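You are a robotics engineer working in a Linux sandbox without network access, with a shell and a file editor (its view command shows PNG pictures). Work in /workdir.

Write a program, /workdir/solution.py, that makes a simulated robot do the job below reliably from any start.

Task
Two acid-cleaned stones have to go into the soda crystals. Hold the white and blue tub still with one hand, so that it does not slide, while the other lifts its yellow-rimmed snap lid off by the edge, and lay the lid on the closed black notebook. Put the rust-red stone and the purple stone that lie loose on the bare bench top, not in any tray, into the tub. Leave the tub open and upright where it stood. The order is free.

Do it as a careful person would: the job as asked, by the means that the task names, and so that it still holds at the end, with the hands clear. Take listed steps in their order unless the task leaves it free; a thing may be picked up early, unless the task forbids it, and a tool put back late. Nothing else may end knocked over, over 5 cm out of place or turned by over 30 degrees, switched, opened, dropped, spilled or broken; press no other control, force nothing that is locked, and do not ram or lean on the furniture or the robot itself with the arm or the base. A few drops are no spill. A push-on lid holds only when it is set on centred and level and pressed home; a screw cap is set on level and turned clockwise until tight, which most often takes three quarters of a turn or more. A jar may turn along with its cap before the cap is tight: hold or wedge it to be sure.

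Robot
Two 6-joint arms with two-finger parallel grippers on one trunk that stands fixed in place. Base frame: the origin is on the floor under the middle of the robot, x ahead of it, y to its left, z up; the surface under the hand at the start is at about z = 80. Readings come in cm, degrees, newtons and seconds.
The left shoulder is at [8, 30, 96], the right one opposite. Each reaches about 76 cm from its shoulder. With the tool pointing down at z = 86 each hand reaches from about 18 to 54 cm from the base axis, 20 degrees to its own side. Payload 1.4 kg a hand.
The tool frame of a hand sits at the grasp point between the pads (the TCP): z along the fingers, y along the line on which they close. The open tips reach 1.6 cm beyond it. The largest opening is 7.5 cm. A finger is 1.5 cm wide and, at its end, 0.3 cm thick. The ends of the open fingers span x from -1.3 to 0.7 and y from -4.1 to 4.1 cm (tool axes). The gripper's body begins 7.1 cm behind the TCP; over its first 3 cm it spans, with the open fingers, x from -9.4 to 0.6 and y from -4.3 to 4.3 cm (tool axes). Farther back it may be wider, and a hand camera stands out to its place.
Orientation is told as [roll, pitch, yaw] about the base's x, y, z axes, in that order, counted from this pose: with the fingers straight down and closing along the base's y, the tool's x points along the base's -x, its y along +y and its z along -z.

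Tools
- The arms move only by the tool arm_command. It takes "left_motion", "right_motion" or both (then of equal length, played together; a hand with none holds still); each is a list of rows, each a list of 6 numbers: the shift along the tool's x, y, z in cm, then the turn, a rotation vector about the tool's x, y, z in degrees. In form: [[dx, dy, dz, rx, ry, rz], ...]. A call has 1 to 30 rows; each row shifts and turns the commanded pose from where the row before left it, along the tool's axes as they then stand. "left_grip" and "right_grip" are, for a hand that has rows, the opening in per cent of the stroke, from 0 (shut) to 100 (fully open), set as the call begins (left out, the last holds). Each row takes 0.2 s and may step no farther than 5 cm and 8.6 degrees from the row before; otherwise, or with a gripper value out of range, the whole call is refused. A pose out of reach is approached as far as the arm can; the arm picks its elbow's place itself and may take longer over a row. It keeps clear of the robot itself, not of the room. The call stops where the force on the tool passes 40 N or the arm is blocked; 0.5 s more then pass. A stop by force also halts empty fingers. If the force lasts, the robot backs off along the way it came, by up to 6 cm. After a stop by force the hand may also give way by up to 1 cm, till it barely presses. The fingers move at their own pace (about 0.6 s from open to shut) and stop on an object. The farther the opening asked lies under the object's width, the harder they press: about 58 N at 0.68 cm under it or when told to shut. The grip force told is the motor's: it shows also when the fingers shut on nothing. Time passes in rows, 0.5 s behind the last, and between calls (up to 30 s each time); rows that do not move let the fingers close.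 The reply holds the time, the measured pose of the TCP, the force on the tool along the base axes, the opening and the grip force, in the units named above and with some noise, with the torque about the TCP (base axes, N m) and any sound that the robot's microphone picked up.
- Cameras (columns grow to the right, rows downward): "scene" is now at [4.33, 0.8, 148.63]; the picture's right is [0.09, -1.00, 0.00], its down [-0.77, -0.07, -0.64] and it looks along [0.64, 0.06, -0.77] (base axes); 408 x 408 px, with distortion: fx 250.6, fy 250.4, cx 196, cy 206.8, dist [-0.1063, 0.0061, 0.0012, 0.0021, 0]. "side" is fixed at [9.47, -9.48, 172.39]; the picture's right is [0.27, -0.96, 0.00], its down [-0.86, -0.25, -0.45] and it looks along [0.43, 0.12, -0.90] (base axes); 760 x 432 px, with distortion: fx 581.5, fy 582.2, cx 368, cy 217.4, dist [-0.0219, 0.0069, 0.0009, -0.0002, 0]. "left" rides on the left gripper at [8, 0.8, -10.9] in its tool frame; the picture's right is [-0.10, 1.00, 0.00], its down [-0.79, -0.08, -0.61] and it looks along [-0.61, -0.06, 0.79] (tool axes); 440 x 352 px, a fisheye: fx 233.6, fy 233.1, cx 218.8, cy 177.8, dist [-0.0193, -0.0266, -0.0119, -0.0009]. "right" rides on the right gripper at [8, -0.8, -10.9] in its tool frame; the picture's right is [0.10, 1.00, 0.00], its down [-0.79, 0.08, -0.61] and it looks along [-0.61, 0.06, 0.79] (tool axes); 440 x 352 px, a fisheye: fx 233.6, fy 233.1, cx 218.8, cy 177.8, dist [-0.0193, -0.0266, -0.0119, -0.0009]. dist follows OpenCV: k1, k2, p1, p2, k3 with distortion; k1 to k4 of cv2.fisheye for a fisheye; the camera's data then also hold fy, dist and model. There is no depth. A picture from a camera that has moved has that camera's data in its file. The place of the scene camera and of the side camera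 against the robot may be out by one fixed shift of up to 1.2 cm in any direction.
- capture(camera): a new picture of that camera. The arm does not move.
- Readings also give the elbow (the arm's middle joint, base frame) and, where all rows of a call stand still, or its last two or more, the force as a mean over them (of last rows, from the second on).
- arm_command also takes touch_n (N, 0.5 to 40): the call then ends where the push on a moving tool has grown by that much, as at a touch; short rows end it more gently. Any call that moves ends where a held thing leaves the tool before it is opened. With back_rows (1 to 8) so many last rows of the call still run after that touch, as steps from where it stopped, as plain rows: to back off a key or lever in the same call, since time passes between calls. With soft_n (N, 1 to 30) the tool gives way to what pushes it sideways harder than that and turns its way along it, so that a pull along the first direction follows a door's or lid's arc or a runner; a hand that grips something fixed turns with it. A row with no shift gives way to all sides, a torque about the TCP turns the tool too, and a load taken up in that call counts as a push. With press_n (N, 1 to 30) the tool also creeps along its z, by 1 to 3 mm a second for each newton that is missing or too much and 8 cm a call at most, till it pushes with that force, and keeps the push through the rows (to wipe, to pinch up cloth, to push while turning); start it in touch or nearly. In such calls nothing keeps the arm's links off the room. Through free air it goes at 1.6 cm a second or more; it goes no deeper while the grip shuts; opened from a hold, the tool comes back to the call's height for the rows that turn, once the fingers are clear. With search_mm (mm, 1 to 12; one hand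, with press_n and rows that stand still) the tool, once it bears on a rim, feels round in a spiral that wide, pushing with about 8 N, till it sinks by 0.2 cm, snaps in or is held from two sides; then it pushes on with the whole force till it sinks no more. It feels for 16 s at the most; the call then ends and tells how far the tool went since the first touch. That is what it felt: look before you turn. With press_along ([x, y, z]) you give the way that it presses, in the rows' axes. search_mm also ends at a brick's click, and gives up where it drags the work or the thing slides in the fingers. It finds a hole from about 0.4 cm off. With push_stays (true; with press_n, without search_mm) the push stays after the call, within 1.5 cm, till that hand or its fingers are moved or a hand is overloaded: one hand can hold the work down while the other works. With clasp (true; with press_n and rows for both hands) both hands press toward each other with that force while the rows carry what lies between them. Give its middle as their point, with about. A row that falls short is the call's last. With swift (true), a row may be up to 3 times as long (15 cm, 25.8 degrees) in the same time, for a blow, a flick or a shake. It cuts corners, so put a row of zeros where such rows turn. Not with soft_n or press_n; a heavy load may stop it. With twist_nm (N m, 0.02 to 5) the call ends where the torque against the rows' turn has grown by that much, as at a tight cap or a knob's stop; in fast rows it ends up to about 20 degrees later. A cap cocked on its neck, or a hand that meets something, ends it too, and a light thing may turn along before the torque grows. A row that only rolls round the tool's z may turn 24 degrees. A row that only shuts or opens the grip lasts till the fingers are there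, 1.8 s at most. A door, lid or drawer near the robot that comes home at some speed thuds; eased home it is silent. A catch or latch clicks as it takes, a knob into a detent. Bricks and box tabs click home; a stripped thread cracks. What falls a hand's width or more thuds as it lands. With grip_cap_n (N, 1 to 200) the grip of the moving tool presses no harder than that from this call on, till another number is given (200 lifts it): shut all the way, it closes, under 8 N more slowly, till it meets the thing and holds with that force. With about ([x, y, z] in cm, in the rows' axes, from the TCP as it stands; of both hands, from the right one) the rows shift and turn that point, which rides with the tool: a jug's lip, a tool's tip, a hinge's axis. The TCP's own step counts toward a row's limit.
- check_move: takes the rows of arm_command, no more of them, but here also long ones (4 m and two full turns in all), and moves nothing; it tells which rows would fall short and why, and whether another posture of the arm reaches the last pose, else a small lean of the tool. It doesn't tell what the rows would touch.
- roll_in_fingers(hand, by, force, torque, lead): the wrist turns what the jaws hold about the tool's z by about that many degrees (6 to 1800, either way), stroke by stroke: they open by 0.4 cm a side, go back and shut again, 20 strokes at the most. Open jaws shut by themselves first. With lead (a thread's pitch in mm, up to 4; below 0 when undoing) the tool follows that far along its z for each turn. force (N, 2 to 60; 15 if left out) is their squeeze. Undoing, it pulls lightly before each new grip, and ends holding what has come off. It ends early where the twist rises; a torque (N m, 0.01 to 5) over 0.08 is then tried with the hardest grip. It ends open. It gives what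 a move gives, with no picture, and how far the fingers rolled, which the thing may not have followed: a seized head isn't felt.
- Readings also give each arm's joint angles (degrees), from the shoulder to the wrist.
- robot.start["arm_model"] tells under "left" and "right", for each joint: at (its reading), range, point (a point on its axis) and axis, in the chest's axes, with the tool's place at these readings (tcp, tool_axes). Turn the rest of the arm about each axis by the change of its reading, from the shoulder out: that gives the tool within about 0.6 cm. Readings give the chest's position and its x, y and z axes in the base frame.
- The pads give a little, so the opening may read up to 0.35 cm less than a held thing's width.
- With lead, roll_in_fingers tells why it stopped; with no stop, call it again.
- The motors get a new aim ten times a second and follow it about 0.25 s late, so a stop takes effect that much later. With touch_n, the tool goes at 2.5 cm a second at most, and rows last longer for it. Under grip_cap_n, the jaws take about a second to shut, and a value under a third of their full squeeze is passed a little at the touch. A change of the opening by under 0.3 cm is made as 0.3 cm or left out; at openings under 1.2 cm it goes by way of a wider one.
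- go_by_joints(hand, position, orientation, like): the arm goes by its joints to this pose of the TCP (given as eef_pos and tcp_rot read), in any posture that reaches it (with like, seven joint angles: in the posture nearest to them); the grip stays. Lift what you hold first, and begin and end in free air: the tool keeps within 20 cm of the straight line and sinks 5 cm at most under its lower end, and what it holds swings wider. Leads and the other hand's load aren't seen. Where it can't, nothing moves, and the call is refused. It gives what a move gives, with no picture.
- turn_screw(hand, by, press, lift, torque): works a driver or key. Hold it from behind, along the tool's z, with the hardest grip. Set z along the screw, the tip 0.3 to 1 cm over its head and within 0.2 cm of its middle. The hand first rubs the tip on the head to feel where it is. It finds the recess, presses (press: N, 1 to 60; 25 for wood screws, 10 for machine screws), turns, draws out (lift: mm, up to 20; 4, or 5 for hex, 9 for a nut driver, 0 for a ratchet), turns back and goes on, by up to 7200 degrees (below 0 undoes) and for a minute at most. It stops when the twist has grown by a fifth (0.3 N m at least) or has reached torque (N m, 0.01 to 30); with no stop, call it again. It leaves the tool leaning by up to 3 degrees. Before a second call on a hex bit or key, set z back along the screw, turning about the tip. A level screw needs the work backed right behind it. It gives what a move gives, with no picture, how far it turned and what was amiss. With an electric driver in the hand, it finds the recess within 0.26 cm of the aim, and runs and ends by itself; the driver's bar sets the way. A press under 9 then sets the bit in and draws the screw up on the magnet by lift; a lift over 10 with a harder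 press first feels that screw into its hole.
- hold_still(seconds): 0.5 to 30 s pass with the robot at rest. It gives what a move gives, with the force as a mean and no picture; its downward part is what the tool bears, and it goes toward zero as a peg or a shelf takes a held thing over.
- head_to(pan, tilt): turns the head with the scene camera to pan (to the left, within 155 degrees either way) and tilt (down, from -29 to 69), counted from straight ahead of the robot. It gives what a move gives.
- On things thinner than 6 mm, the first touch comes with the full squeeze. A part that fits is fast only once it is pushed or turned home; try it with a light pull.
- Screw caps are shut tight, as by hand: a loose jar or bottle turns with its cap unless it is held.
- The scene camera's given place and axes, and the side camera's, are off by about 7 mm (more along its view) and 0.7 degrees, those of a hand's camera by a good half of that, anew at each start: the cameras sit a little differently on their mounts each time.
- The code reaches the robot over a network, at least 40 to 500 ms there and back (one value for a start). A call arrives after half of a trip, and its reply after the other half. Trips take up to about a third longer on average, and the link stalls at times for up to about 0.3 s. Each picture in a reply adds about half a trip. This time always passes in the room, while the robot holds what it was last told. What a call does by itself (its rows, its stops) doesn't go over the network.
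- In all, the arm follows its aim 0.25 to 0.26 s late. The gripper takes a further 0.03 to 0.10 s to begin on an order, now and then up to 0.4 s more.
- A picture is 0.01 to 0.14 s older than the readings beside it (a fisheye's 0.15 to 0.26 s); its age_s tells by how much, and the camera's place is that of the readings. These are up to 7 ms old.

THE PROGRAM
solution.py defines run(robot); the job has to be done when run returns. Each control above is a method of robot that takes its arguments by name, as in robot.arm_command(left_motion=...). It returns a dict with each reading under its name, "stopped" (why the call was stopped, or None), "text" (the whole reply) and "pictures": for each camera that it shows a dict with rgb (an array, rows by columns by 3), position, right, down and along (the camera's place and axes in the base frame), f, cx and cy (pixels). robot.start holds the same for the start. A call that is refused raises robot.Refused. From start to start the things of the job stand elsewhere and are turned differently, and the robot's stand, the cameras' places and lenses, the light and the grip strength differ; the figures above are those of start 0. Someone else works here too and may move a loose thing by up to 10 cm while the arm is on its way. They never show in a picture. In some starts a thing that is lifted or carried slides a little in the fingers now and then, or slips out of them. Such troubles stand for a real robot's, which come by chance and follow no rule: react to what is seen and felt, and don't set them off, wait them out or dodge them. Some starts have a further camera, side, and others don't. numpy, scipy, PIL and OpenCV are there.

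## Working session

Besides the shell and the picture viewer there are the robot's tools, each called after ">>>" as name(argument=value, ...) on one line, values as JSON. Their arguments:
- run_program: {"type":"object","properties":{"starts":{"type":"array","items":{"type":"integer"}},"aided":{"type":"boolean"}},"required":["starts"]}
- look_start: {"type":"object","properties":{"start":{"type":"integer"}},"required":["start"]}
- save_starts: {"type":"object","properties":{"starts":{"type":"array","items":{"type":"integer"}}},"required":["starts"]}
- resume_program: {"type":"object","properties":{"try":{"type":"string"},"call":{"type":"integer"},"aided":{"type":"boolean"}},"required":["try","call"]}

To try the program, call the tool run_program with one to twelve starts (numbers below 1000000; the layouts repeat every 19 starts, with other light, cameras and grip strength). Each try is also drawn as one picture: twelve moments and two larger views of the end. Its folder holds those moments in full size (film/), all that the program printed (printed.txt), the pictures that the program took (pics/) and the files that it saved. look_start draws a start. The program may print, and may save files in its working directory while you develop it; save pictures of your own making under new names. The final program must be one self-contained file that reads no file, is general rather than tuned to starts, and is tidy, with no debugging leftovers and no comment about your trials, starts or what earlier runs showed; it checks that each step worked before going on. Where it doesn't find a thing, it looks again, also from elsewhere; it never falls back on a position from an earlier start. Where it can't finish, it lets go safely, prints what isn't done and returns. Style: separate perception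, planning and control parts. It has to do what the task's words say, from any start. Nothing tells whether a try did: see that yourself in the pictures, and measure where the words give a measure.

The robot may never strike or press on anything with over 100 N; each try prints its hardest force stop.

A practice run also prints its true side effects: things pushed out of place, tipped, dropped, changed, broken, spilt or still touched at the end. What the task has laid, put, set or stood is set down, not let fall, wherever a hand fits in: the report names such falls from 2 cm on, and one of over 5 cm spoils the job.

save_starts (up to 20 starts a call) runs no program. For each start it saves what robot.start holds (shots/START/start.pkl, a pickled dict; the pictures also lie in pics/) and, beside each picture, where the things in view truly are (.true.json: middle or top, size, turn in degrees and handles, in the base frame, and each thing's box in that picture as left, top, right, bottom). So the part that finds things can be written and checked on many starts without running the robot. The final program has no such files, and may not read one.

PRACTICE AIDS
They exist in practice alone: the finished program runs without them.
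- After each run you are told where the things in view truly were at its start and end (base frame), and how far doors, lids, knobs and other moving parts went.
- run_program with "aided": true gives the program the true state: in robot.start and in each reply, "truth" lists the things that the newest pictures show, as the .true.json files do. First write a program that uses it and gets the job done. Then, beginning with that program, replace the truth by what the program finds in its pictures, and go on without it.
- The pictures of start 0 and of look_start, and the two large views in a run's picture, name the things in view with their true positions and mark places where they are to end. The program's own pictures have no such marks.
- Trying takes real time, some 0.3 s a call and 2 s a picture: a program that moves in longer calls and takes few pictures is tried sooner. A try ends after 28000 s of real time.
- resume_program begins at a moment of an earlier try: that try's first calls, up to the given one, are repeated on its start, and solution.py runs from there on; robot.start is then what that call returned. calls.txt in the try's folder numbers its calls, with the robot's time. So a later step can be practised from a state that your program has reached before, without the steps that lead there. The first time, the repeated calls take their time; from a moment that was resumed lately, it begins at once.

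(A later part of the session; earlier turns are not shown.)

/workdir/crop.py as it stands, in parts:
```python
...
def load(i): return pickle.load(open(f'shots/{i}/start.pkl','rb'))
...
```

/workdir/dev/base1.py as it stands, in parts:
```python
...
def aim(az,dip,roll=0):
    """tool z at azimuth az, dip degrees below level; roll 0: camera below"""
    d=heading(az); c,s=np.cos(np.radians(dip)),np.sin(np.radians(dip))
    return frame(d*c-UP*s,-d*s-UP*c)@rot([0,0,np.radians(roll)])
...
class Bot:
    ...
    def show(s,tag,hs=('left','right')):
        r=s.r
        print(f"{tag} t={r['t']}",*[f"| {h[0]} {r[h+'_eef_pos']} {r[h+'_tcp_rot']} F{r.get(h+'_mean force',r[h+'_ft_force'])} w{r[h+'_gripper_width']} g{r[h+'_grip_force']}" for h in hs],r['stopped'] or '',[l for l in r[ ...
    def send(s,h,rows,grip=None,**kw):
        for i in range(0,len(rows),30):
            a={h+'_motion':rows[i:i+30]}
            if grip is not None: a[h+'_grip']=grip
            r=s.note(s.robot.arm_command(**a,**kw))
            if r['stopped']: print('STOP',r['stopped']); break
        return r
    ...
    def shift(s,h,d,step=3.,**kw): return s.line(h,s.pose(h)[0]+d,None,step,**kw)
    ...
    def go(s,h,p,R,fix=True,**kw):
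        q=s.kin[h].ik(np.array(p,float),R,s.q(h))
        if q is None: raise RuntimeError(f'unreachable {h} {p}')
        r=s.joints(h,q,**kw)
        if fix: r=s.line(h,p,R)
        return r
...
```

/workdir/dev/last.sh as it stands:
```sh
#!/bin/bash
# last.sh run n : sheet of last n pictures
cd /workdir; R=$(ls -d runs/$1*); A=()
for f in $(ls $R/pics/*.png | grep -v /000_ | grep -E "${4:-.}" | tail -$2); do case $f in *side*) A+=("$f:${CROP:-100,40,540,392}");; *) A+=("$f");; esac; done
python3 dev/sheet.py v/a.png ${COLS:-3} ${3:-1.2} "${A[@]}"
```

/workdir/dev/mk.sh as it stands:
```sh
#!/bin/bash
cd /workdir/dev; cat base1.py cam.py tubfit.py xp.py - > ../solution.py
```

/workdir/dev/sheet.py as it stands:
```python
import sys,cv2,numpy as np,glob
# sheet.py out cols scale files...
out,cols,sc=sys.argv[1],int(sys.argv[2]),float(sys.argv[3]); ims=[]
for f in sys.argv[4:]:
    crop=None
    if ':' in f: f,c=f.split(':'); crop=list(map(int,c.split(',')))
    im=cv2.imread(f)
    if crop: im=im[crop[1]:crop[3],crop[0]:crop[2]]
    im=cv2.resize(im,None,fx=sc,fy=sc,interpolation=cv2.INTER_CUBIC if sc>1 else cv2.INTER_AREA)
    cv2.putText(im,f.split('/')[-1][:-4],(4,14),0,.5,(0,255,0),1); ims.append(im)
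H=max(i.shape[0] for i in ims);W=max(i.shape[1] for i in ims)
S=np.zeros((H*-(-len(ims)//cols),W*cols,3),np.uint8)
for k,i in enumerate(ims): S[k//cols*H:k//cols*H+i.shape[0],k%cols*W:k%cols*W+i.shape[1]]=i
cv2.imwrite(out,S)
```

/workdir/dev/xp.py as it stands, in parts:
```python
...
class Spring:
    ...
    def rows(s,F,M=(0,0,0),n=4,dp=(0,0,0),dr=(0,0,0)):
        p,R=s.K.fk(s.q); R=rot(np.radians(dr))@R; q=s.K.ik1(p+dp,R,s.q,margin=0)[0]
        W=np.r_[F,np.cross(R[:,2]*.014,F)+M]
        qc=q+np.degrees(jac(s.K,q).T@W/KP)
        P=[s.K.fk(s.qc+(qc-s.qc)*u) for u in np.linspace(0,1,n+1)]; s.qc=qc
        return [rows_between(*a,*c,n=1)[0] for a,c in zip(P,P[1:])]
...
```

```bash
cd /workdir; cat dev/cam.py dev/tubfit.py; sed -n '/^def run/,$p' solution.py
```

```text
class View:
    def __init__(s,pic):
        s.rgb=np.asarray(pic['rgb']); s.p=np.array(pic['position'],float)
        s.R=Rot.from_matrix(np.c_[pic['right'],pic['down'],pic['along']]).as_matrix()
        s.f=np.array([pic['f'],pic.get('fy',pic['f'])]); s.c=np.array([pic['cx'],pic['cy']])
        s.k=np.array(pic.get('dist',[0]*5),float); s.fish=pic.get('model')=='fisheye'
    def lens(s,X):
        k=s.k
        if s.fish:
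            r=np.hypot(X[...,0],X[...,1])+1e-9; t=np.minimum(np.arctan2(r,X[...,2]),1.3); t2=t*t
            d=X[...,:2]*(t*(1+t2*(k[0]+t2*(k[1]+t2*(k[2]+t2*k[3]))))/r)[...,None]
        else:
            z=np.maximum(X[...,2],1e-3); x,y=X[...,0]/z,X[...,1]/z; r2=np.minimum(x*x+y*y,2.5)
            g=1+r2*(k[0]+r2*(k[1]+r2*k[4]))
            d=np.stack([x*g+2*k[2]*x*y+k[3]*(r2+2*x*x),y*g+k[2]*(r2+2*y*y)+2*k[3]*x*y],-1)
        return d*s.f+s.c
    def project(s,P): return s.lens((np.asarray(P,float)-s.p)@s.R)
    def rays_cam(s,uv):
        uv=np.asarray(uv,float); d=(uv-s.c)/s.f; k=s.k
        if s.fish:
            r=np.linalg.norm(d,axis=-1)+1e-9
            T=np.linspace(0,1.3,400); t2=T*T
            t=np.interp(r,np.maximum.accumulate(T*(1+t2*(k[0]+t2*(k[1]+t2*(k[2]+t2*k[3]))))),T)
            return np.concatenate([d*(np.sin(t)/r)[...,None],np.cos(t)[...,None]],-1)
        X=np.concatenate([d,np.ones(d.shape[:-1]+(1,))],-1)
        for _ in range(12): X[...,:2]+=(uv-s.lens(X))/s.f
        return X/np.linalg.norm(X,axis=-1,keepdims=True)
    def rays(s,uv): return s.rays_cam(uv)@s.R.T
    def on_plane(s,uv,z):
        d=s.rays(uv); return s.p+d*((z-s.p[2])/np.minimum(d[...,2],-1e-6))[...,None]
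def sample(img,uv):
    uv=np.asarray(uv,np.float32); sh=uv.shape[:-1]
    if uv.ndim==2: uv=uv[None]
    o=cv2.remap(img,uv[...,0],uv[...,1],cv2.INTER_LINEAR,borderMode=cv2.BORDER_CONSTANT)
    return o.reshape(sh+img.shape[2:])
# tub profile, heights from its foot
SH=dict(lid_r=5.84,lid_lo=10.23,lid_hi=11.08,top_r=5.8,ring_o=4.88,ring_i=4.26,ring_z=10.92,stripe_z=9.5,foot_r=5.0,rim_r=5.53,foot_z=0.0)
def channels(rgb):
    f=rgb.astype(np.float32)
    return dict(yellow=f[...,1]-f[...,2],blue=f[...,2]-f[...,0],red=f[...,0],light=f[...,2])
def tub_points(v,c,A,S,n=72,lid=True):
    """c foot centre, A axes. -> list of (local points, local tangents, outward hint, channel, kind)"""
    e=(v.p-c)@A; th=np.linspace(0,2*np.pi,n,endpoint=False)
    U=np.c_[np.cos(th),np.sin(th),0*th]; T=np.c_[-np.sin(th),np.cos(th),0*th]
    out=[]
    def ring(r,z,sel,hint,ch,kind='step'):
        P=U*r+UP*z
        if sel.any(): out.append((P[sel],T[sel],np.broadcast_to(hint,P.shape)[sel],ch,kind))
    def facing(r): return U@e-r
    rho=np.hypot(*e[:2]); wall=lambda z:S['foot_r']+(S['rim_r']-S['foot_r'])*z/10.7
    def clear(r,z):   # not hidden by the skirt
        if e[2]<=S['lid_lo']: return np.ones(n,bool)
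        P=U*r+UP*z; Q=P+(e-P)*((S['lid_lo']-z-.25)/(e[2]-z))
        return np.hypot(Q[:,0],Q[:,1])>S['lid_r'] if lid else np.ones(n,bool)
    if lid:
        above=e[2]>S['lid_hi']
        ring(S['lid_r'],S['lid_lo'],facing(S['lid_r'])>.15*rho,-UP,'yellow')
        if above: ring(S['top_r'],S['lid_hi'],facing(S['lid_r'])<0,U,'yellow')
        else: ring(S['top_r'],S['lid_hi'],facing(S['lid_r'])>.15*rho,UP,'yellow')
        if e[2]-S['lid_hi']>.3*rho:
            ring(S['ring_o'],S['ring_z'],th>=0,-U,'yellow')
            ring(S['ring_i'],S['ring_z'],th>=0,U,'red')
    r=wall(S['stripe_z']); ring(r,S['stripe_z'],(facing(r)>.2*rho)&clear(r,S['stripe_z']),UP,'red','line')
    r=S['foot_r']; ring(r,S['foot_z'],(facing(r)>.2*rho)&clear(r,0),-UP,'light')
    zs=np.linspace(1,8.5,12); k=(S['rim_r']-S['foot_r'])/10.7
    co=(S['foot_r']+k*e[2])/rho
    if co<.9:
      for sg in (1,-1):
        a=np.arctan2(e[1],e[0])+sg*np.arccos(co); u=np.array([np.cos(a),np.sin(a),0])
        P=u*wall(zs)[:,None]+UP*zs[:,None]
        ok=np.ones(len(zs),bool)
        if lid and e[2]>S['lid_lo']:
            Q=P+(e-P)*((S['lid_lo']-zs-.3)/(e[2]-zs))[:,None]; ok=np.hypot(Q[:,0],Q[:,1])>S['lid_r']
        if ok.any(): out.append((P[ok],np.tile(UP+k*u,(len(zs),1))[ok],np.tile(u,(len(zs),1))[ok],'light','step'))
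    return out
def find_edges(v,ch,c,A,S,w,mask=None,lid=True):
    res=[]; s=np.arange(-w-2,w+2.01,.5)
    for gi,(P,T,H,name,kind) in enumerate(tub_points(v,c,A,S,lid=lid)):
        X=c+P@A.T; uv=v.project(X); t=v.project(X+.05*T@A.T)-uv; t/=np.linalg.norm(t,axis=1)[:,None]
        nrm=np.c_[-t[:,1],t[:,0]]; nrm*=np.sign(((v.project(X+.05*H@A.T)-uv)*nrm).sum(1))[:,None]
        G=uv[:,None]+s[None,:,None]*nrm[:,None]
        pr=sum(sample(ch[name],G+o*t[:,None]) for o in (-1,0,1))/3
        g=pr[:,2:-6]-pr[:,6:-2] if kind=='step' else np.minimum(pr[:,:-8],pr[:,8:])-pr[:,4:-4]
        if kind=='line': g=np.where(g>0,(pr[:,:-8]+pr[:,8:])/2-pr[:,4:-4],g)
        k=np.clip(g.argmax(1),1,g.shape[1]-2); i=np.arange(len(k)); a,b_,d=g[i,k-1],g[i,k],g[i,k+1]
        off=s[4:-4][k]+.5*np.clip(.5*(a-d)/np.minimum(a-2*b_+d,-1e-6),-1,1)
        ok=(b_>10)&(b_>=a)&(b_>=d); E=uv+off[:,None]*nrm
        h,wd=ch[name].shape; ok&=(E[:,0]>3)&(E[:,0]<wd-4)&(E[:,1]>3)&(E[:,1]<h-4)
        if mask is not None: ok&=sample(mask,E)<.1
        res.append((P[ok],E[ok],nrm[ok],len(P),name,kind))
    return res
def tilt(a): return rot([a[0],a[1],0])
def fit_tub(v,c,S=SH,mask=None,lid=True,free_tilt=True,widths=(8,5,3,2,2),a=(0,0)):
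    ch=channels(v.rgb); x=np.r_[c,a]
    for w in widths:
        E=find_edges(v,ch,x[:3],tilt(x[3:]),S,w,mask,lid)
        P,uv,N=(np.vstack([e[i] for e in E]) for i in range(3))
        if len(P)<12: return None
        f=lambda x:np.r_[((v.project(x[:3]+P@tilt(x[3:]).T)-uv)*N).sum(1),x[3:]*(5 if free_tilt else 1e3)]
        x=least_squares(f,x,loss='cauchy',f_scale=max(.5,w/4)).x
    r=f(x)[:-2]
    return dict(c=x[:3],a=x[3:],A=tilt(x[3:]),good=(abs(r)<1).sum(),total=sum(e[3] for e in E),rms=np.sqrt(np.mean(r[abs(r)<1.5]**2)),E=E)
def yellow_mask(rgb):
    f=cv2.GaussianBlur(rgb,(0,0),.7).astype(np.float32); R,G,B=f[...,0],f[...,1],f[...,2]
    return ((G-B)>.4*G)&(G>.62*R)&(G<1.08*R)&(G-B>28)
def coarse_tub(v,c,span=45):
    """turn the view's ray to where the lid's rim matches the yellow pixels"""
    m=cv2.GaussianBlur(yellow_mask(v.rgb).astype(np.float32),(0,0),2)
    th=np.linspace(0,2*np.pi,60,endpoint=False); U=np.c_[np.cos(th),np.sin(th),0*th]
    top=c+UP*10.8; d=top-v.p; D=np.linalg.norm(d); z=d/D; x=unit(np.cross(z,[1e-3,0,1])); y=np.cross(z,x)
    g=np.arange(-span,span+1,2.)/v.f[0]*D; best=(-1,c)
    for k in (.92,1,1.08):
        O=(g[:,None,None]*x+g[None,:,None]*y).reshape(-1,3)+d*(k-1)
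        sc=sample(m,v.project(top+O[:,None]+5.5*U[None])).mean(1)
        i=sc.argmax()
        if sc[i]>best[0]: best=(sc[i],c+O[i])
    return best[1],best[0]
def draw_fit(v,F,sc=2):
    im=cv2.resize(v.rgb[...,::-1],None,fx=sc,fy=sc,interpolation=cv2.INTER_CUBIC)
    for P,E,N,*_ in F['E']:
        for p,e in zip(v.project(F['c']+P@F['A'].T),E):
            cv2.circle(im,tuple(int(round(a)) for a in (e+.5)*sc-.5),1,(0,0,255),-1); cv2.circle(im,tuple(int(round(a)) for a in (p+.5)*sc-.5),1,(0,255,0),-1)
    return im
def run(robot):
    b=Bot(robot); d=heading(45)
    L,R=Spring(b,'left'),Spring(b,'right')
    def step(P,F,D,T=0,**kw):
        both(b,L.rows(-d*P+UP*F),R.rows(d*(P+T)-UP*D),**kw); b.show(f'P{P} F{F}'); tr(b,'','left')
    step(3,0,0); step(6,0,0); step(6,0,0,right_grip=88,grip_cap_n=12) if 0 else None
    b.send('right',[Z]*3,grip=93); b.show('sq')
    for F in (2,4,6,8,10,12,14):
        step(max(6,.8*F),F,F+1,1)
        if b.truth['lid']['centre'][2]-b.truth['soda crystals tub']['centre'][2]>6: break
    tr(b,'end')
```

```bash
cd /workdir; cat runs/011_start0/printed.txt | cut -c1-260; echo; cat runs/007_start0/printed.txt | cut -c1-260 | tail -30; python3 -c "
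import json
d=json.load(open('shots/0/pics/000_side.true.json'))
for t in (d if isinstance(d,list) else d.get('things',d)):
    if 'lid' in t['name'] or 'tub' in t['name']: print(t)
"
```

```text
P3 F0 t=44.4 | l [40.63, 19.08, 90.62] [-70.6, -0.7, 48.3] F[2.19, 2.34, -1.48] w0.93 g58.3 | r [41.07, 13.12, 89.47] [-0.5, -65.6, 44.7] F[-3.31, -4.42, 1.07] w7.5 g0.1  
  truth  ('soda', [45.4, 15.7, 85.6], 3, 16.0) ('lid', [45.6, 15.4, 90.9], 3, 16.0)
P6 F0 t=47.2 | l [40.63, 18.99, 90.74] [-70.9, -0.9, 47.9] F[3.83, 5.04, 0.22] w0.93 g58.1 | r [41.3, 13.11, 89.53] [-0.5, -65.9, 44.6] F[-5.54, -6.9, 1.52] w7.5 g0.0  
  truth  ('soda', [45.5, 15.8, 85.7], 4, 16.0) ('lid', [45.6, 15.5, 90.9], 4, 16.0)
sq t=49.4 | l [40.79, 19.07, 90.8] [-71.1, -1.4, 48.2] F[3.54, 4.93, 0.63] w0.93 g58.0 | r [41.29, 13.09, 89.48] [-0.7, -65.7, 44.7] F[-5.43, -6.9, 1.44] w6.88 g3.8  
P6 F2 t=51.7 | l [40.85, 18.94, 91.0] [-71.4, -2.0, 47.8] F[3.16, 3.66, -2.37] w0.9 g58.1 | r [41.32, 13.11, 89.03] [-0.9, -65.2, 45.1] F[-5.49, -6.43, 2.78] w6.82 g1.9  
  truth  ('soda', [45.8, 16.1, 85.8], 6, 17.0) ('lid', [45.9, 15.5, 91.1], 6, 17.0)
P6 F4 t=54.4 | l [40.56, 18.47, 91.55] [-72.6, -2.1, 46.0] F[3.4, 2.41, -1.61] w0.87 g57.7 | r [40.89, 13.13, 87.94] [-0.3, -63.7, 45.4] F[-3.37, -4.05, 1.81] w6.82 g0.9  
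  truth  ('soda', [45.2, 16.0, 86.1], 10, 18.0) ('lid', [45.6, 15.1, 91.3], 10, 18.0)
P6 F6 t=57.3 | l [40.22, 18.1, 91.72] [-73.0, -1.7, 44.6] F[1.53, 1.95, -2.54] w0.87 g57.8 | r [40.35, 12.8, 86.79] [-0.3, -61.4, 45.8] F[-1.74, -1.49, 2.19] w6.82 g0.3  
  truth  ('soda', [44.7, 15.5, 86.1], 11, 17.0) ('lid', [45.2, 14.6, 91.3], 11, 18.0)
P6.4 F8 t=60.1 | l [39.92, 17.84, 91.87] [-73.4, -1.3, 43.6] F[1.6, 1.41, -3.92] w0.87 g58.6 | r [39.86, 12.36, 85.71] [-0.5, -59.3, 46.2] F[-1.24, -0.78, 2.74] w6.82 g0.9  
  truth  ('soda', [44.2, 15.2, 86.2], 12, 17.0) ('lid', [44.8, 14.2, 91.3], 12, 17.0)
P8.0 F10 t=62.9 | l [39.76, 17.6, 92.33] [-74.4, -1.5, 42.6] F[3.17, 2.57, -4.5] w0.84 g57.5 | r [39.74, 11.72, 84.64] [-1.8, -57.3, 46.7] F[-1.71, -1.84, 4.14] w6.82 g0.0  
  truth  ('soda', [44.0, 15.1, 86.5], 14, 17.0) ('lid', [44.6, 14.0, 91.6], 14, 17.0)
P9.600000000000001 F12 t=65.6 | l [39.45, 17.23, 92.57] [-75.0, -1.2, 41.4] F[2.1, 4.18, -4.46] w0.84 g57.2 | r [39.72, 11.22, 83.91] [-2.4, -56.0, 46.8] F[-2.45, -2.93, 4.83] w6.82 g0.9  
  truth  ('soda', [43.6, 14.9, 86.6], 15, 19.0) ('lid', [44.4, 13.8, 91.7], 15, 19.0)
P11.200000000000001 F14 t=68.4 | l [39.33, 17.16, 92.61] [-75.1, -1.2, 41.0] F[2.93, 4.03, -5.56] w0.84 g57.7 | r [39.69, 11.09, 83.75] [-2.1, -55.8, 46.5] F[-3.09, -3.43, 5.35] w7.1 g0.2  
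  truth  ('soda', [43.5, 14.9, 86.6], 16, 19.0) ('lid', [44.3, 13.7, 91.6], 16, 19.0)
  truth end ('soda', [43.5, 14.9, 86.6], 16, 19.0) ('lid', [44.3, 13.7, 91.6], 16, 19.0)

  look right : foot [44.74 17.35 82.03] tilt [ 2.58 -3.56] good 107/127 tcp in tub [-0.27 -7.13  6.33] r=7.14 az 90.6 dip 43.2
  look right : foot [44.74 17.26 81.9 ] tilt [ 2.79 -3.59] good 114/127 tcp in tub [-0.13 -7.54  6.53] r=7.54 az 90.2 dip 28.6
  look right : foot [44.42 17.52 81.78] tilt [ 2.76 -3.39] good 101/124 tcp in tub [ 0.46 -6.44  7.6 ] r=6.46 az 89.4 dip 27.2
  look right : foot [44.4 17.8 81.9] tilt [ 3.24 -3.76] good 83/120 tcp in tub [-0.16 -4.59  5.81] r=4.59 az 90.7 dip 28.0
  truth R ('soda', [44.3, 16.8, 85.4], 0, 26.0) ('lid', [44.3, 16.8, 90.6], 0, 26.0)
g95 t=43.4 | r [43.92, 12.92, 87.48] [-7.1, -64.8, 96.8] F[-4.62, -4.11, 0.79] w7.1 g0.1  
  truth g ('soda', [44.4, 17.0, 85.4], 0, 28.0) ('lid', [44.4, 17.0, 90.6], 0, 28.0)
g90 t=45.6 | r [44.03, 13.01, 87.56] [-7.2, -65.0, 96.5] F[-0.65, -1.46, 1.15] w6.7 g0.2  
  truth g ('soda', [44.5, 17.2, 85.4], 0, 29.0) ('lid', [44.5, 17.2, 90.6], 0, 29.0)
g85 t=47.7 | r [44.01, 12.97, 87.52] [-7.3, -64.8, 96.6] F[-2.49, -2.69, 0.94] w6.39 g0.1  
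  truth g ('soda', [44.6, 17.3, 85.4], 0, 29.0) ('lid', [44.6, 17.3, 90.6], 0, 29.0)
  look right : foot [44.69 18.41 81.94] tilt [ 3.06 -3.76] good 73/123 tcp in tub [-0.3  -5.13  5.9 ] r=5.14 az 90.4 dip 28.1
up0 t=52.4 | r [43.87, 12.84, 87.62] [-4.6, -64.0, 94.2] F[-0.41, -0.72, -2.08] w6.39 g0.0  
  truth up ('soda', [44.6, 17.3, 85.4], 0, 29.0) ('lid', [44.6, 17.3, 90.6], 0, 29.0)
up1 t=55.4 | r [43.99, 12.87, 89.07] [-5.0, -64.1, 94.4] F[0.16, -0.28, -2.38] w6.39 g0.1  
  truth up ('soda', [44.5, 17.4, 85.4], 0, 29.0) ('lid', [44.5, 17.4, 90.6], 0, 29.0)
up2 t=58.4 | r [43.98, 12.91, 90.34] [-4.6, -63.8, 94.0] F[1.33, 0.45, -2.67] w6.39 g0.1  
  truth up ('soda', [44.5, 17.5, 85.4], 0, 29.0) ('lid', [44.5, 17.5, 90.6], 0, 29.0)
  truth end ('soda', [44.5, 17.5, 85.4], 0, 29.0) ('lid', [44.5, 17.5, 90.6], 0, 29.0)
{'name': 'soda crystals tub', 'centre': [44.2, 16.5, 85.4], 'size': [11.0, 11.0, 10.7], 'yaw': 25.0, 'tilt': 0, 'foot_top_z': [80.0, 90.7], 'box': [250, 225, 311, 267]}
{'name': 'lid', 'centre': [44.2, 16.5, 90.6], 'size': [11.8, 11.8, 1.0], 'yaw': 25.0, 'tilt': 0, 'foot_top_z': [90.1, 91.1], 'box': [237, 181, 311, 249]}
```

```bash
cd /workdir; ls runs/010_start0/pics runs/007_start0/pics; dev/last.sh 010 6 1.2
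```

```text
runs/007_start0/pics:
033_right.json
033_right.png
037_right.json
037_right.png
040_right.json
040_right.png
044_right.json
044_right.png
045_left.json
045_left.png
047_left.json
047_left.png
050_left.json
050_left.png
052_left.json
052_left.png
054_right.json
054_right.png
058_left.json
058_left.png
061_left.json
061_left.png
065_left.json
065_left.png
066_side.json
066_side.png

runs/010_start0/pics:
000_left.json
000_left.png
000_right.json
000_right.png
000_scene.json
000_scene.png
000_side.json
000_side.png
009_right.json
009_right.png
012_right.json
012_right.png
016_right.json
016_right.png
021_left.json
021_left.png
024_left.json
024_left.png
028_left.json
028_left.png
031_left.json
031_left.png
035_left.json
035_left.png
038_left.json
038_left.png
039_side.json
039_side.png
042_right.json
042_right.png
045_right.json
045_right.png
046_side.json
046_side.png
```

View /workdir/v/a.png

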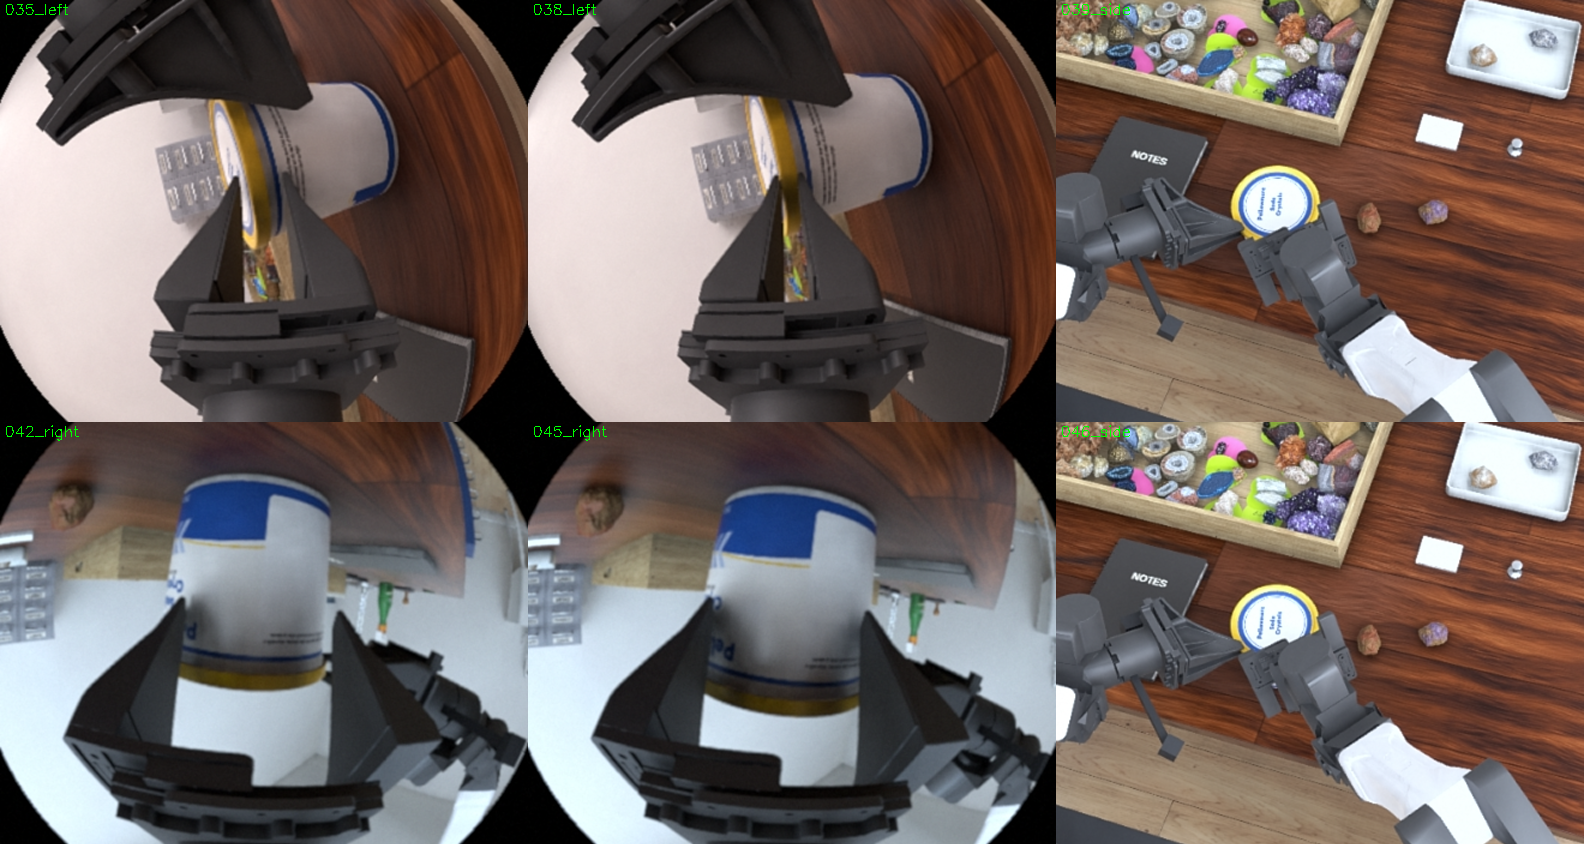

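```bash
cd /workdir; dev/mk.sh <<'E'
def run(robot):
    b=Bot(robot); h='right'
    R=aim(0,90)
    b.send(h,[Z]*4,grip=0)
    b.go(h,[38,-18,86],R); b.send(h,[Z]*3); b.show('above',[h])
    b.shift(h,[0,0,-7],step=.5,touch_n=6); b.show('touch',[h])
    S=Spring(b,h)
    for N in (10,22):
        b.send(h,S.rows(-UP*N)+[Z]*3); b.show(f'N{N}',[h])
        for y in (1,2,3,4,6,8,10,6,2,0,-2,-4,-6,-8,-10,-5,0):
            b.send(h,S.rows(-UP*N+np.array([0,y*N/8,0]))+[Z]*3); b.show(f'N{N} y{y*N/8}',[h])
    b.send(h,S.rows(UP*0)+[Z]*3)
    b.shift(h,[0,0,5])
E
```

```text
(no output)
```

>>> run_program(starts=[0], aided=true)

```text
start 0: the program ran to its end; ended at 94 s after 43 calls; force stops 1, the hardest at 40 N; side effects: none; picture: runs/012_start0/film.png
truly, at the start (base frame, cm): soda crystals tub middle [44.2, 16.5, 85.4], turned 25.0 degrees; field-found jasper middle [51.2, 4.4, 81.4], turned -169.0 degrees; field-found fluorite middle [54.9, -4.7, 81.4], turned 132.0 degrees; lid middle [44.2, 16.5, 90.6], turned 25.0 degrees; notebook middle [47.0, 40.0, 80.6], turned -90.0 degrees; microfibre cloth middle [48.1, -50.1, 80.3], its own corners [[31.5, -33.1, 80.3], [31.3, -65.5, 80.4], [63.6, -66.3, 80.3], [63.8, -34.0, 80.5]], 100% lying open; nail brush middle [66.0, -36.0, 81.7], turned -80.0 degrees; green stilbite note middle [66.2, 33.4, 80.8], its own corners [[64.0, 36.4, 80.8], [63.9, 30.6, 80.8], [69.1, 31.7, 80.8], [68.8, 35.5, 80.8]], 100% lying open; peach stilbite on basalt middle [66.8, 33.2, 82.0], turned -90.0 degrees; green bismuth note middle [67.4, 27.0, 80.8], its own corners [[65.1, 29.3, 80.9], [64.6, 25.1, 80.8], [69.8, 24.3, 80.8], [69.6, 29.8, 80.8]], 100% lying open; bismuth crystal middle [67.2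, 25.6, 81.6], turned -90.0 degrees; red agate geode middle [66.5, 40.5, 81.9], turned -90.0 degrees; big amethyst cluster middle [66.2, 17.7, 82.9], turned -90.0 degrees; alabaster slab middle [70.9, 27.0, 81.4], turned -90.0 degrees; long dark amethyst middle [70.5, 20.9, 82.4], turned -90.0 degrees; blue agate slice middle [71.4, 36.5, 81.1], turned -90.0 degrees
truly, at the end (base frame, cm): soda crystals tub middle [44.2, 16.5, 85.4], turned 25.0 degrees; field-found jasper middle [51.2, 4.4, 81.4], turned -169.0 degrees; field-found fluorite middle [54.9, -4.7, 81.4], turned 132.0 degrees; lid middle [44.2, 16.5, 90.6], turned 25.0 degrees; notebook middle [47.0, 40.0, 80.6], turned -90.0 degrees; green stilbite note middle [66.2, 33.4, 80.8], its own corners [[64.0, 36.4, 80.8], [63.9, 30.6, 80.8], [69.1, 31.7, 80.8], [68.8, 35.5, 80.8]], 100% lying open; peach stilbite on basalt middle [66.8, 33.2, 82.0], turned -90.0 degrees; microfibre cloth middle [48.1, -50.1, 80.3], its own corners [[31.5, -33.1, 80.3], [31.3, -65.5, 80.4], [63.6, -66.3, 80.3], [63.8, -34.0, 80.5]], 100% lying open; green bismuth note middle [67.4, 27.0, 80.8], its own corners [[65.1, 29.3, 80.9], [64.6, 25.1, 80.8], [69.8, 24.3, 80.8], [69.6, 29.8, 80.8]], 100% lying open; bismuth crystal middle [67.2, 25.6, 81.6], turned -90.0 degrees; red agate geode middle [66.5, 40.5, 81.9], turned -90.0 degrees; big amethyst cluster middle [66.2, 17.7, 82.9], turned -90.0 degrees; nail brush middle [66.0, -36.0, 81.7], turned -80.0 degrees; alabaster slab middle [70.9, 27.0, 81.4], turned -90.0 degrees; long dark amethyst middle [70.5, 20.9, 82.4], turned -90.0 degrees; blue agate slice middle [71.4, 36.5, 81.1], turned -90.0 degrees
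81.48] [1.7, 0.9, -0.3] F[0.91, 8.56, 8.94] w0.0 g44.9  
N10 y-10.0 t=43.3 | r [37.63, -18.03, 81.48] [0.4, 0.7, 0.0] F[1.26, 10.79, 9.07] w0.0 g45.0  
N10 y-12.5 t=45.6 | r [37.74, -19.26, 81.47] [-2.7, 0.3, 0.3] F[0.75, 9.66, 9.26] w0.0 g46.1  
N10 y-6.25 t=47.8 | r [37.77, -19.08, 81.49] [-2.5, 0.1, 0.2] F[0.08, 3.94, 9.72] w0.0 g44.7  
N10 y0.0 t=50.1 | r [37.89, -18.73, 81.49] [-1.7, -0.2, 0.0] F[-0.21, -0.74, 8.96] w0.0 g44.8  
N22 t=52.3 | r [37.88, -18.75, 81.31] [-1.9, -0.2, 0.1] F[-1.39, -0.72, 18.95] w0.0 g44.5  
N22 y2.75 t=54.6 | r [37.87, -18.55, 81.32] [-1.4, -0.2, 0.0] F[0.17, -2.92, 19.12] w0.0 g44.6  
N22 y5.5 t=56.8 | r [37.87, -18.49, 81.33] [-1.1, -0.2, 0.0] F[0.7, -4.85, 19.83] w0.0 g45.0  
N22 y8.25 t=59.1 | r [37.91, -18.39, 81.32] [-1.0, -0.2, -0.1] F[-0.85, -8.45, 19.61] w0.0 g44.0  
N22 y11.0 t=61.4 | r [37.92, -18.31, 81.36] [-0.8, -0.3, -0.2] F[-2.95, -10.99, 19.57] w0.0 g44.3  
N22 y16.5 t=63.6 | r [38.0, -18.13, 81.35] [-0.6, -0.5, -0.3] F[-0.09, -14.98, 20.41] w0.0 g43.8  
N22 y22.0 t=65.9 | r [38.02, -17.63, 81.36] [0.6, -0.3, -1.0] F[-2.98, -19.4, 19.52] w0.0 g43.9  
STOP stopped in row 5 (right hand): the force on the tool passed its limit at 40 N (the readings are from after the stop); the commanded pose is now the measured one
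N22 y27.5 t=67.7 | r [38.39, -13.16, 81.79] [11.3, -0.8, -1.0] F[0.5, 0.2, -0.2] w0.0 g0.1 stopped in row 5 (right hand): the force on the tool passed its limit at 40 N (the readings are from after the stop); the commanded pose is now the measured one 
N22 y16.5 t=69.9 | r [38.55, -15.74, 81.65] [5.8, -1.2, -2.6] F[0.56, 4.63, 2.54] w0.0 g0.0  
N22 y5.5 t=72.2 | r [37.11, -23.49, 81.66] [-11.8, 0.5, -3.8] F[1.26, 1.12, 0.93] w0.0 g0.0  
N22 y0.0 t=74.5 | r [36.11, -26.25, 81.97] [-18.2, 2.2, -4.0] F[1.34, 1.19, -0.17] w0.0 g0.0  
N22 y-5.5 t=76.7 | r [35.1, -28.88, 82.59] [-24.1, 4.2, -4.5] F[-0.11, 0.29, -0.85] w0.0 g0.0  
N22 y-11.0 t=79.0 | r [34.35, -31.29, 83.61] [-30.2, 6.1, -4.3] F[1.84, 1.19, -0.61] w0.0 g0.0  
N22 y-16.5 t=81.2 | r [33.48, -33.48, 84.72] [-36.2, 8.1, -4.7] F[1.52, 0.77, -1.2] w0.0 g0.1  
N22 y-22.0 t=83.5 | r [32.46, -35.62, 86.1] [-42.0, 10.9, -4.8] F[2.19, 1.55, -1.23] w0.0 g0.1  
N22 y-27.5 t=85.7 | r [31.71, -37.63, 87.72] [-47.5, 13.4, -5.2] F[0.91, 0.88, -1.21] w0.0 g0.0  
N22 y-13.75 t=88.0 | r [33.55, -32.87, 84.39] [-34.1, 7.9, -4.5] F[-0.52, -0.15, -0.98] w0.0 g0.0  
N22 y0.0 t=90.2 | r [35.62, -26.77, 81.99] [-19.0, 3.1, -4.2] F[0.38, -0.81, -0.31] w0.0 g0.2
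```

```bash
cd /workdir; head -24 runs/012_start0/printed.txt | cut -c1-150
```

```text
above t=6.3 | r [37.96, -18.02, 85.95] [-0.2, 0.0, 0.0] F[-0.3, -0.3, 1.39] w0.0 g44.7  
STOP stopped in row 11 (right hand): the force on the tool changed by as much as was asked; the commanded pose now lies on the row's line, as far alon
touch t=9.4 | r [37.46, -18.19, 81.71] [-0.3, 0.7, -0.1] F[-1.7, -0.8, 1.4] w0.0 g44.4 stopped in row 11 (right hand): the force on the tool changed b
N10 t=11.7 | r [37.67, -18.23, 81.48] [-0.6, 0.2, -0.3] F[-0.63, -0.01, 8.7] w0.0 g44.8  
N10 y1.25 t=14.0 | r [37.62, -18.06, 81.49] [-0.4, 0.4, -0.1] F[0.04, -0.54, 8.48] w0.0 g44.5  
N10 y2.5 t=16.3 | r [37.61, -17.99, 81.48] [-0.2, 0.4, -0.2] F[-0.35, -1.93, 8.68] w0.0 g44.8  
N10 y3.75 t=18.5 | r [37.61, -17.95, 81.49] [0.0, 0.4, -0.2] F[-2.33, -3.71, 8.06] w0.0 g44.3  
N10 y5.0 t=20.8 | r [37.64, -17.9, 81.5] [0.0, 0.4, -0.2] F[-0.59, -4.38, 8.81] w0.0 g44.7  
N10 y7.5 t=23.0 | r [37.66, -17.81, 81.51] [0.3, 0.4, -0.3] F[-2.3, -5.97, 7.77] w0.0 g44.6  
N10 y10.0 t=25.3 | r [37.68, -17.69, 81.53] [0.7, 0.3, -0.5] F[1.43, -6.97, 8.97] w0.0 g44.6  
N10 y12.5 t=27.5 | r [37.74, -16.64, 81.55] [3.1, 0.4, -0.8] F[1.4, -7.84, 8.42] w0.0 g44.7  
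N10 y7.5 t=29.8 | r [37.71, -16.69, 81.52] [3.1, 0.6, -0.8] F[-2.2, -4.63, 8.22] w0.0 g44.2  
N10 y2.5 t=32.0 | r [37.71, -16.94, 81.51] [2.7, 0.5, -0.7] F[1.36, 0.57, 9.2] w0.0 g44.5  
N10 y0.0 t=34.3 | r [37.74, -17.16, 81.51] [2.4, 0.5, -0.7] F[2.5, 3.24, 8.91] w0.0 g44.3  
N10 y-2.5 t=36.5 | r [37.66, -17.25, 81.47] [2.0, 0.7, -0.6] F[-1.39, 3.43, 7.97] w0.0 g44.8  
N10 y-5.0 t=38.8 | r [37.58, -17.35, 81.49] [1.9, 0.9, -0.6] F[-1.42, 5.98, 7.77] w0.0 g44.7  
N10 y-7.5 t=41.1 | r [37.57, -17.45, 81.48] [1.7, 0.9, -0.3] F[0.91, 8.56, 8.94] w0.0 g44.9  
N10 y-10.0 t=43.3 | r [37.63, -18.03, 81.48] [0.4, 0.7, 0.0] F[1.26, 10.79, 9.07] w0.0 g45.0  
N10 y-12.5 t=45.6 | r [37.74, -19.26, 81.47] [-2.7, 0.3, 0.3] F[0.75, 9.66, 9.26] w0.0 g46.1  
N10 y-6.25 t=47.8 | r [37.77, -19.08, 81.49] [-2.5, 0.1, 0.2] F[0.08, 3.94, 9.72] w0.0 g44.7  
N10 y0.0 t=50.1 | r [37.89, -18.73, 81.49] [-1.7, -0.2, 0.0] F[-0.21, -0.74, 8.96] w0.0 g44.8  
N22 t=52.3 | r [37.88, -18.75, 81.31] [-1.9, -0.2, 0.1] F[-1.39, -0.72, 18.95] w0.0 g44.5  
N22 y2.75 t=54.6 | r [37.87, -18.55, 81.32] [-1.4, -0.2, 0.0] F[0.17, -2.92, 19.12] w0.0 g44.6  
N22 y5.5 t=56.8 | r [37.87, -18.49, 81.33] [-1.1, -0.2, 0.0] F[0.7, -4.85, 19.83] w0.0 g45.0  
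```

```bash
cd /workdir; cat runs/006_start0/printed.txt | cut -c1-200 | tail -24; grep -n "cap" runs/006_start0/calls.txt | cut -c1-200| head; tail -32 runs/006_start0/calls.txt | cut -c1-160; ls runs/006_start0 runs/007_start0
```

```text
R t=32.4 | r [44.19, 12.71, 87.01] [-4.7, -50.0, 93.7] F[-4.74, -4.83, 0.41] w7.5 g0.0  
  look right : foot [44.47 17.82 81.95] tilt [ 2.75 -3.18] good 68/122 tcp in tub [ 0.01 -4.86  5.3 ] r=4.86 az 90.3 dip 42.6
  truth R ('soda', [44.3, 16.7, 85.4], 0, 25.0) ('lid', [44.3, 16.7, 90.6], 0, 25.0)
g95 t=36.2 | r [44.17, 12.7, 86.96] [-4.6, -50.0, 93.6] F[-4.94, -4.51, 0.34] w7.1 g0.0  
  truth g ('soda', [44.5, 16.8, 85.4], 0, 26.0) ('lid', [44.5, 16.8, 90.6], 0, 26.0)
g90 t=38.4 | r [44.3, 12.82, 87.03] [-4.8, -50.1, 93.8] F[-3.77, -3.53, 0.57] w6.79 g0.2  
  truth g ('soda', [44.6, 16.9, 85.4], 0, 26.0) ('lid', [44.6, 16.9, 90.6], 0, 26.0)
g85 t=40.8 | r [44.25, 12.82, 87.03] [-4.8, -49.9, 93.8] F[-4.68, -4.42, 0.09] w6.39 g0.0  
  truth g ('soda', [44.7, 17.0, 85.4], 0, 27.0) ('lid', [44.7, 17.0, 90.6], 0, 27.0)
  look right : foot [45.34 18.57 82.2 ] tilt [ 3.88 -0.79] good 41/124 tcp in tub [-1.02 -5.41  5.22] r=5.51 az 88.1 dip 43.8
up0 t=45.4 | r [44.26, 12.77, 87.51] [-4.2, -49.6, 93.3] F[-3.54, -3.14, -0.85] w6.39 g0.0  
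  truth up ('soda', [44.7, 17.1, 85.4], 0, 27.0) ('lid', [44.7, 17.1, 90.6], 0, 27.0)
up1 t=48.5 | r [44.21, 12.69, 87.92] [-3.5, -49.2, 92.8] F[-1.79, -1.92, -1.6] w6.39 g0.1  
  truth up ('soda', [44.7, 17.1, 85.4], 0, 27.0) ('lid', [44.7, 17.1, 90.6], 0, 27.0)
up2 t=51.5 | r [44.18, 12.63, 88.31] [-3.1, -48.9, 92.4] F[0.0, -0.77, -2.38] w6.39 g0.2  
  truth up ('soda', [44.7, 17.1, 85.4], 0, 26.0) ('lid', [44.7, 17.1, 90.6], 0, 26.0)
  truth end ('soda', [44.7, 17.1, 85.4], 0, 26.0) ('lid', [44.7, 17.1, 90.6], 0, 26.0)
7:7 12.0 s capture
10:10 15.3 s capture
13:13 18.2 s capture
17:17 23.6 s capture
20:20 26.6 s capture
27:27 33.8 s capture
28:28 34.4 s capture
30:30 36.5 s capture
32:32 38.8 s capture
34:34 41.1 s capture
15 22.2 s arm_command
16 23.2 s arm_command
17 23.6 s capture
18 25.3 s arm_command
19 26.3 s arm_command
20 26.6 s capture
21 27.9 s arm_command
22 29.0 s arm_command
23 30.0 s arm_command
24 31.1 s arm_command
25 32.4 s arm_command
26 33.4 s arm_command
27 33.8 s capture
28 34.4 s capture
29 36.2 s arm_command
30 36.5 s capture
31 38.4 s arm_command
32 38.8 s capture
33 40.8 s arm_command
34 41.1 s capture
35 42.4 s arm_command
36 42.7 s capture
37 44.0 s arm_command
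38 45.4 s arm_command
39 45.8 s capture
40 47.0 s arm_command
41 48.5 s arm_command
42 48.8 s capture
43 50.0 s arm_command
44 51.5 s arm_command
45 51.8 s capture
46 52.4 s capture
runs/006_start0:
calls.txt
film
film.png
log.pkl
pics
printed.txt
solution.py

runs/007_start0:
calls.txt
film
film.png
log.pkl
pics
printed.txt
solution.py
```

```bash
cd /workdir; python3 dev/sheet.py v/a.png 2 2 runs/007_start0/pics/044_right.png runs/007_start0/pics/045_left.png runs/007_start0/pics/054_right.png runs/007_start0/pics/052_left.png
```

```text
(no output)
```

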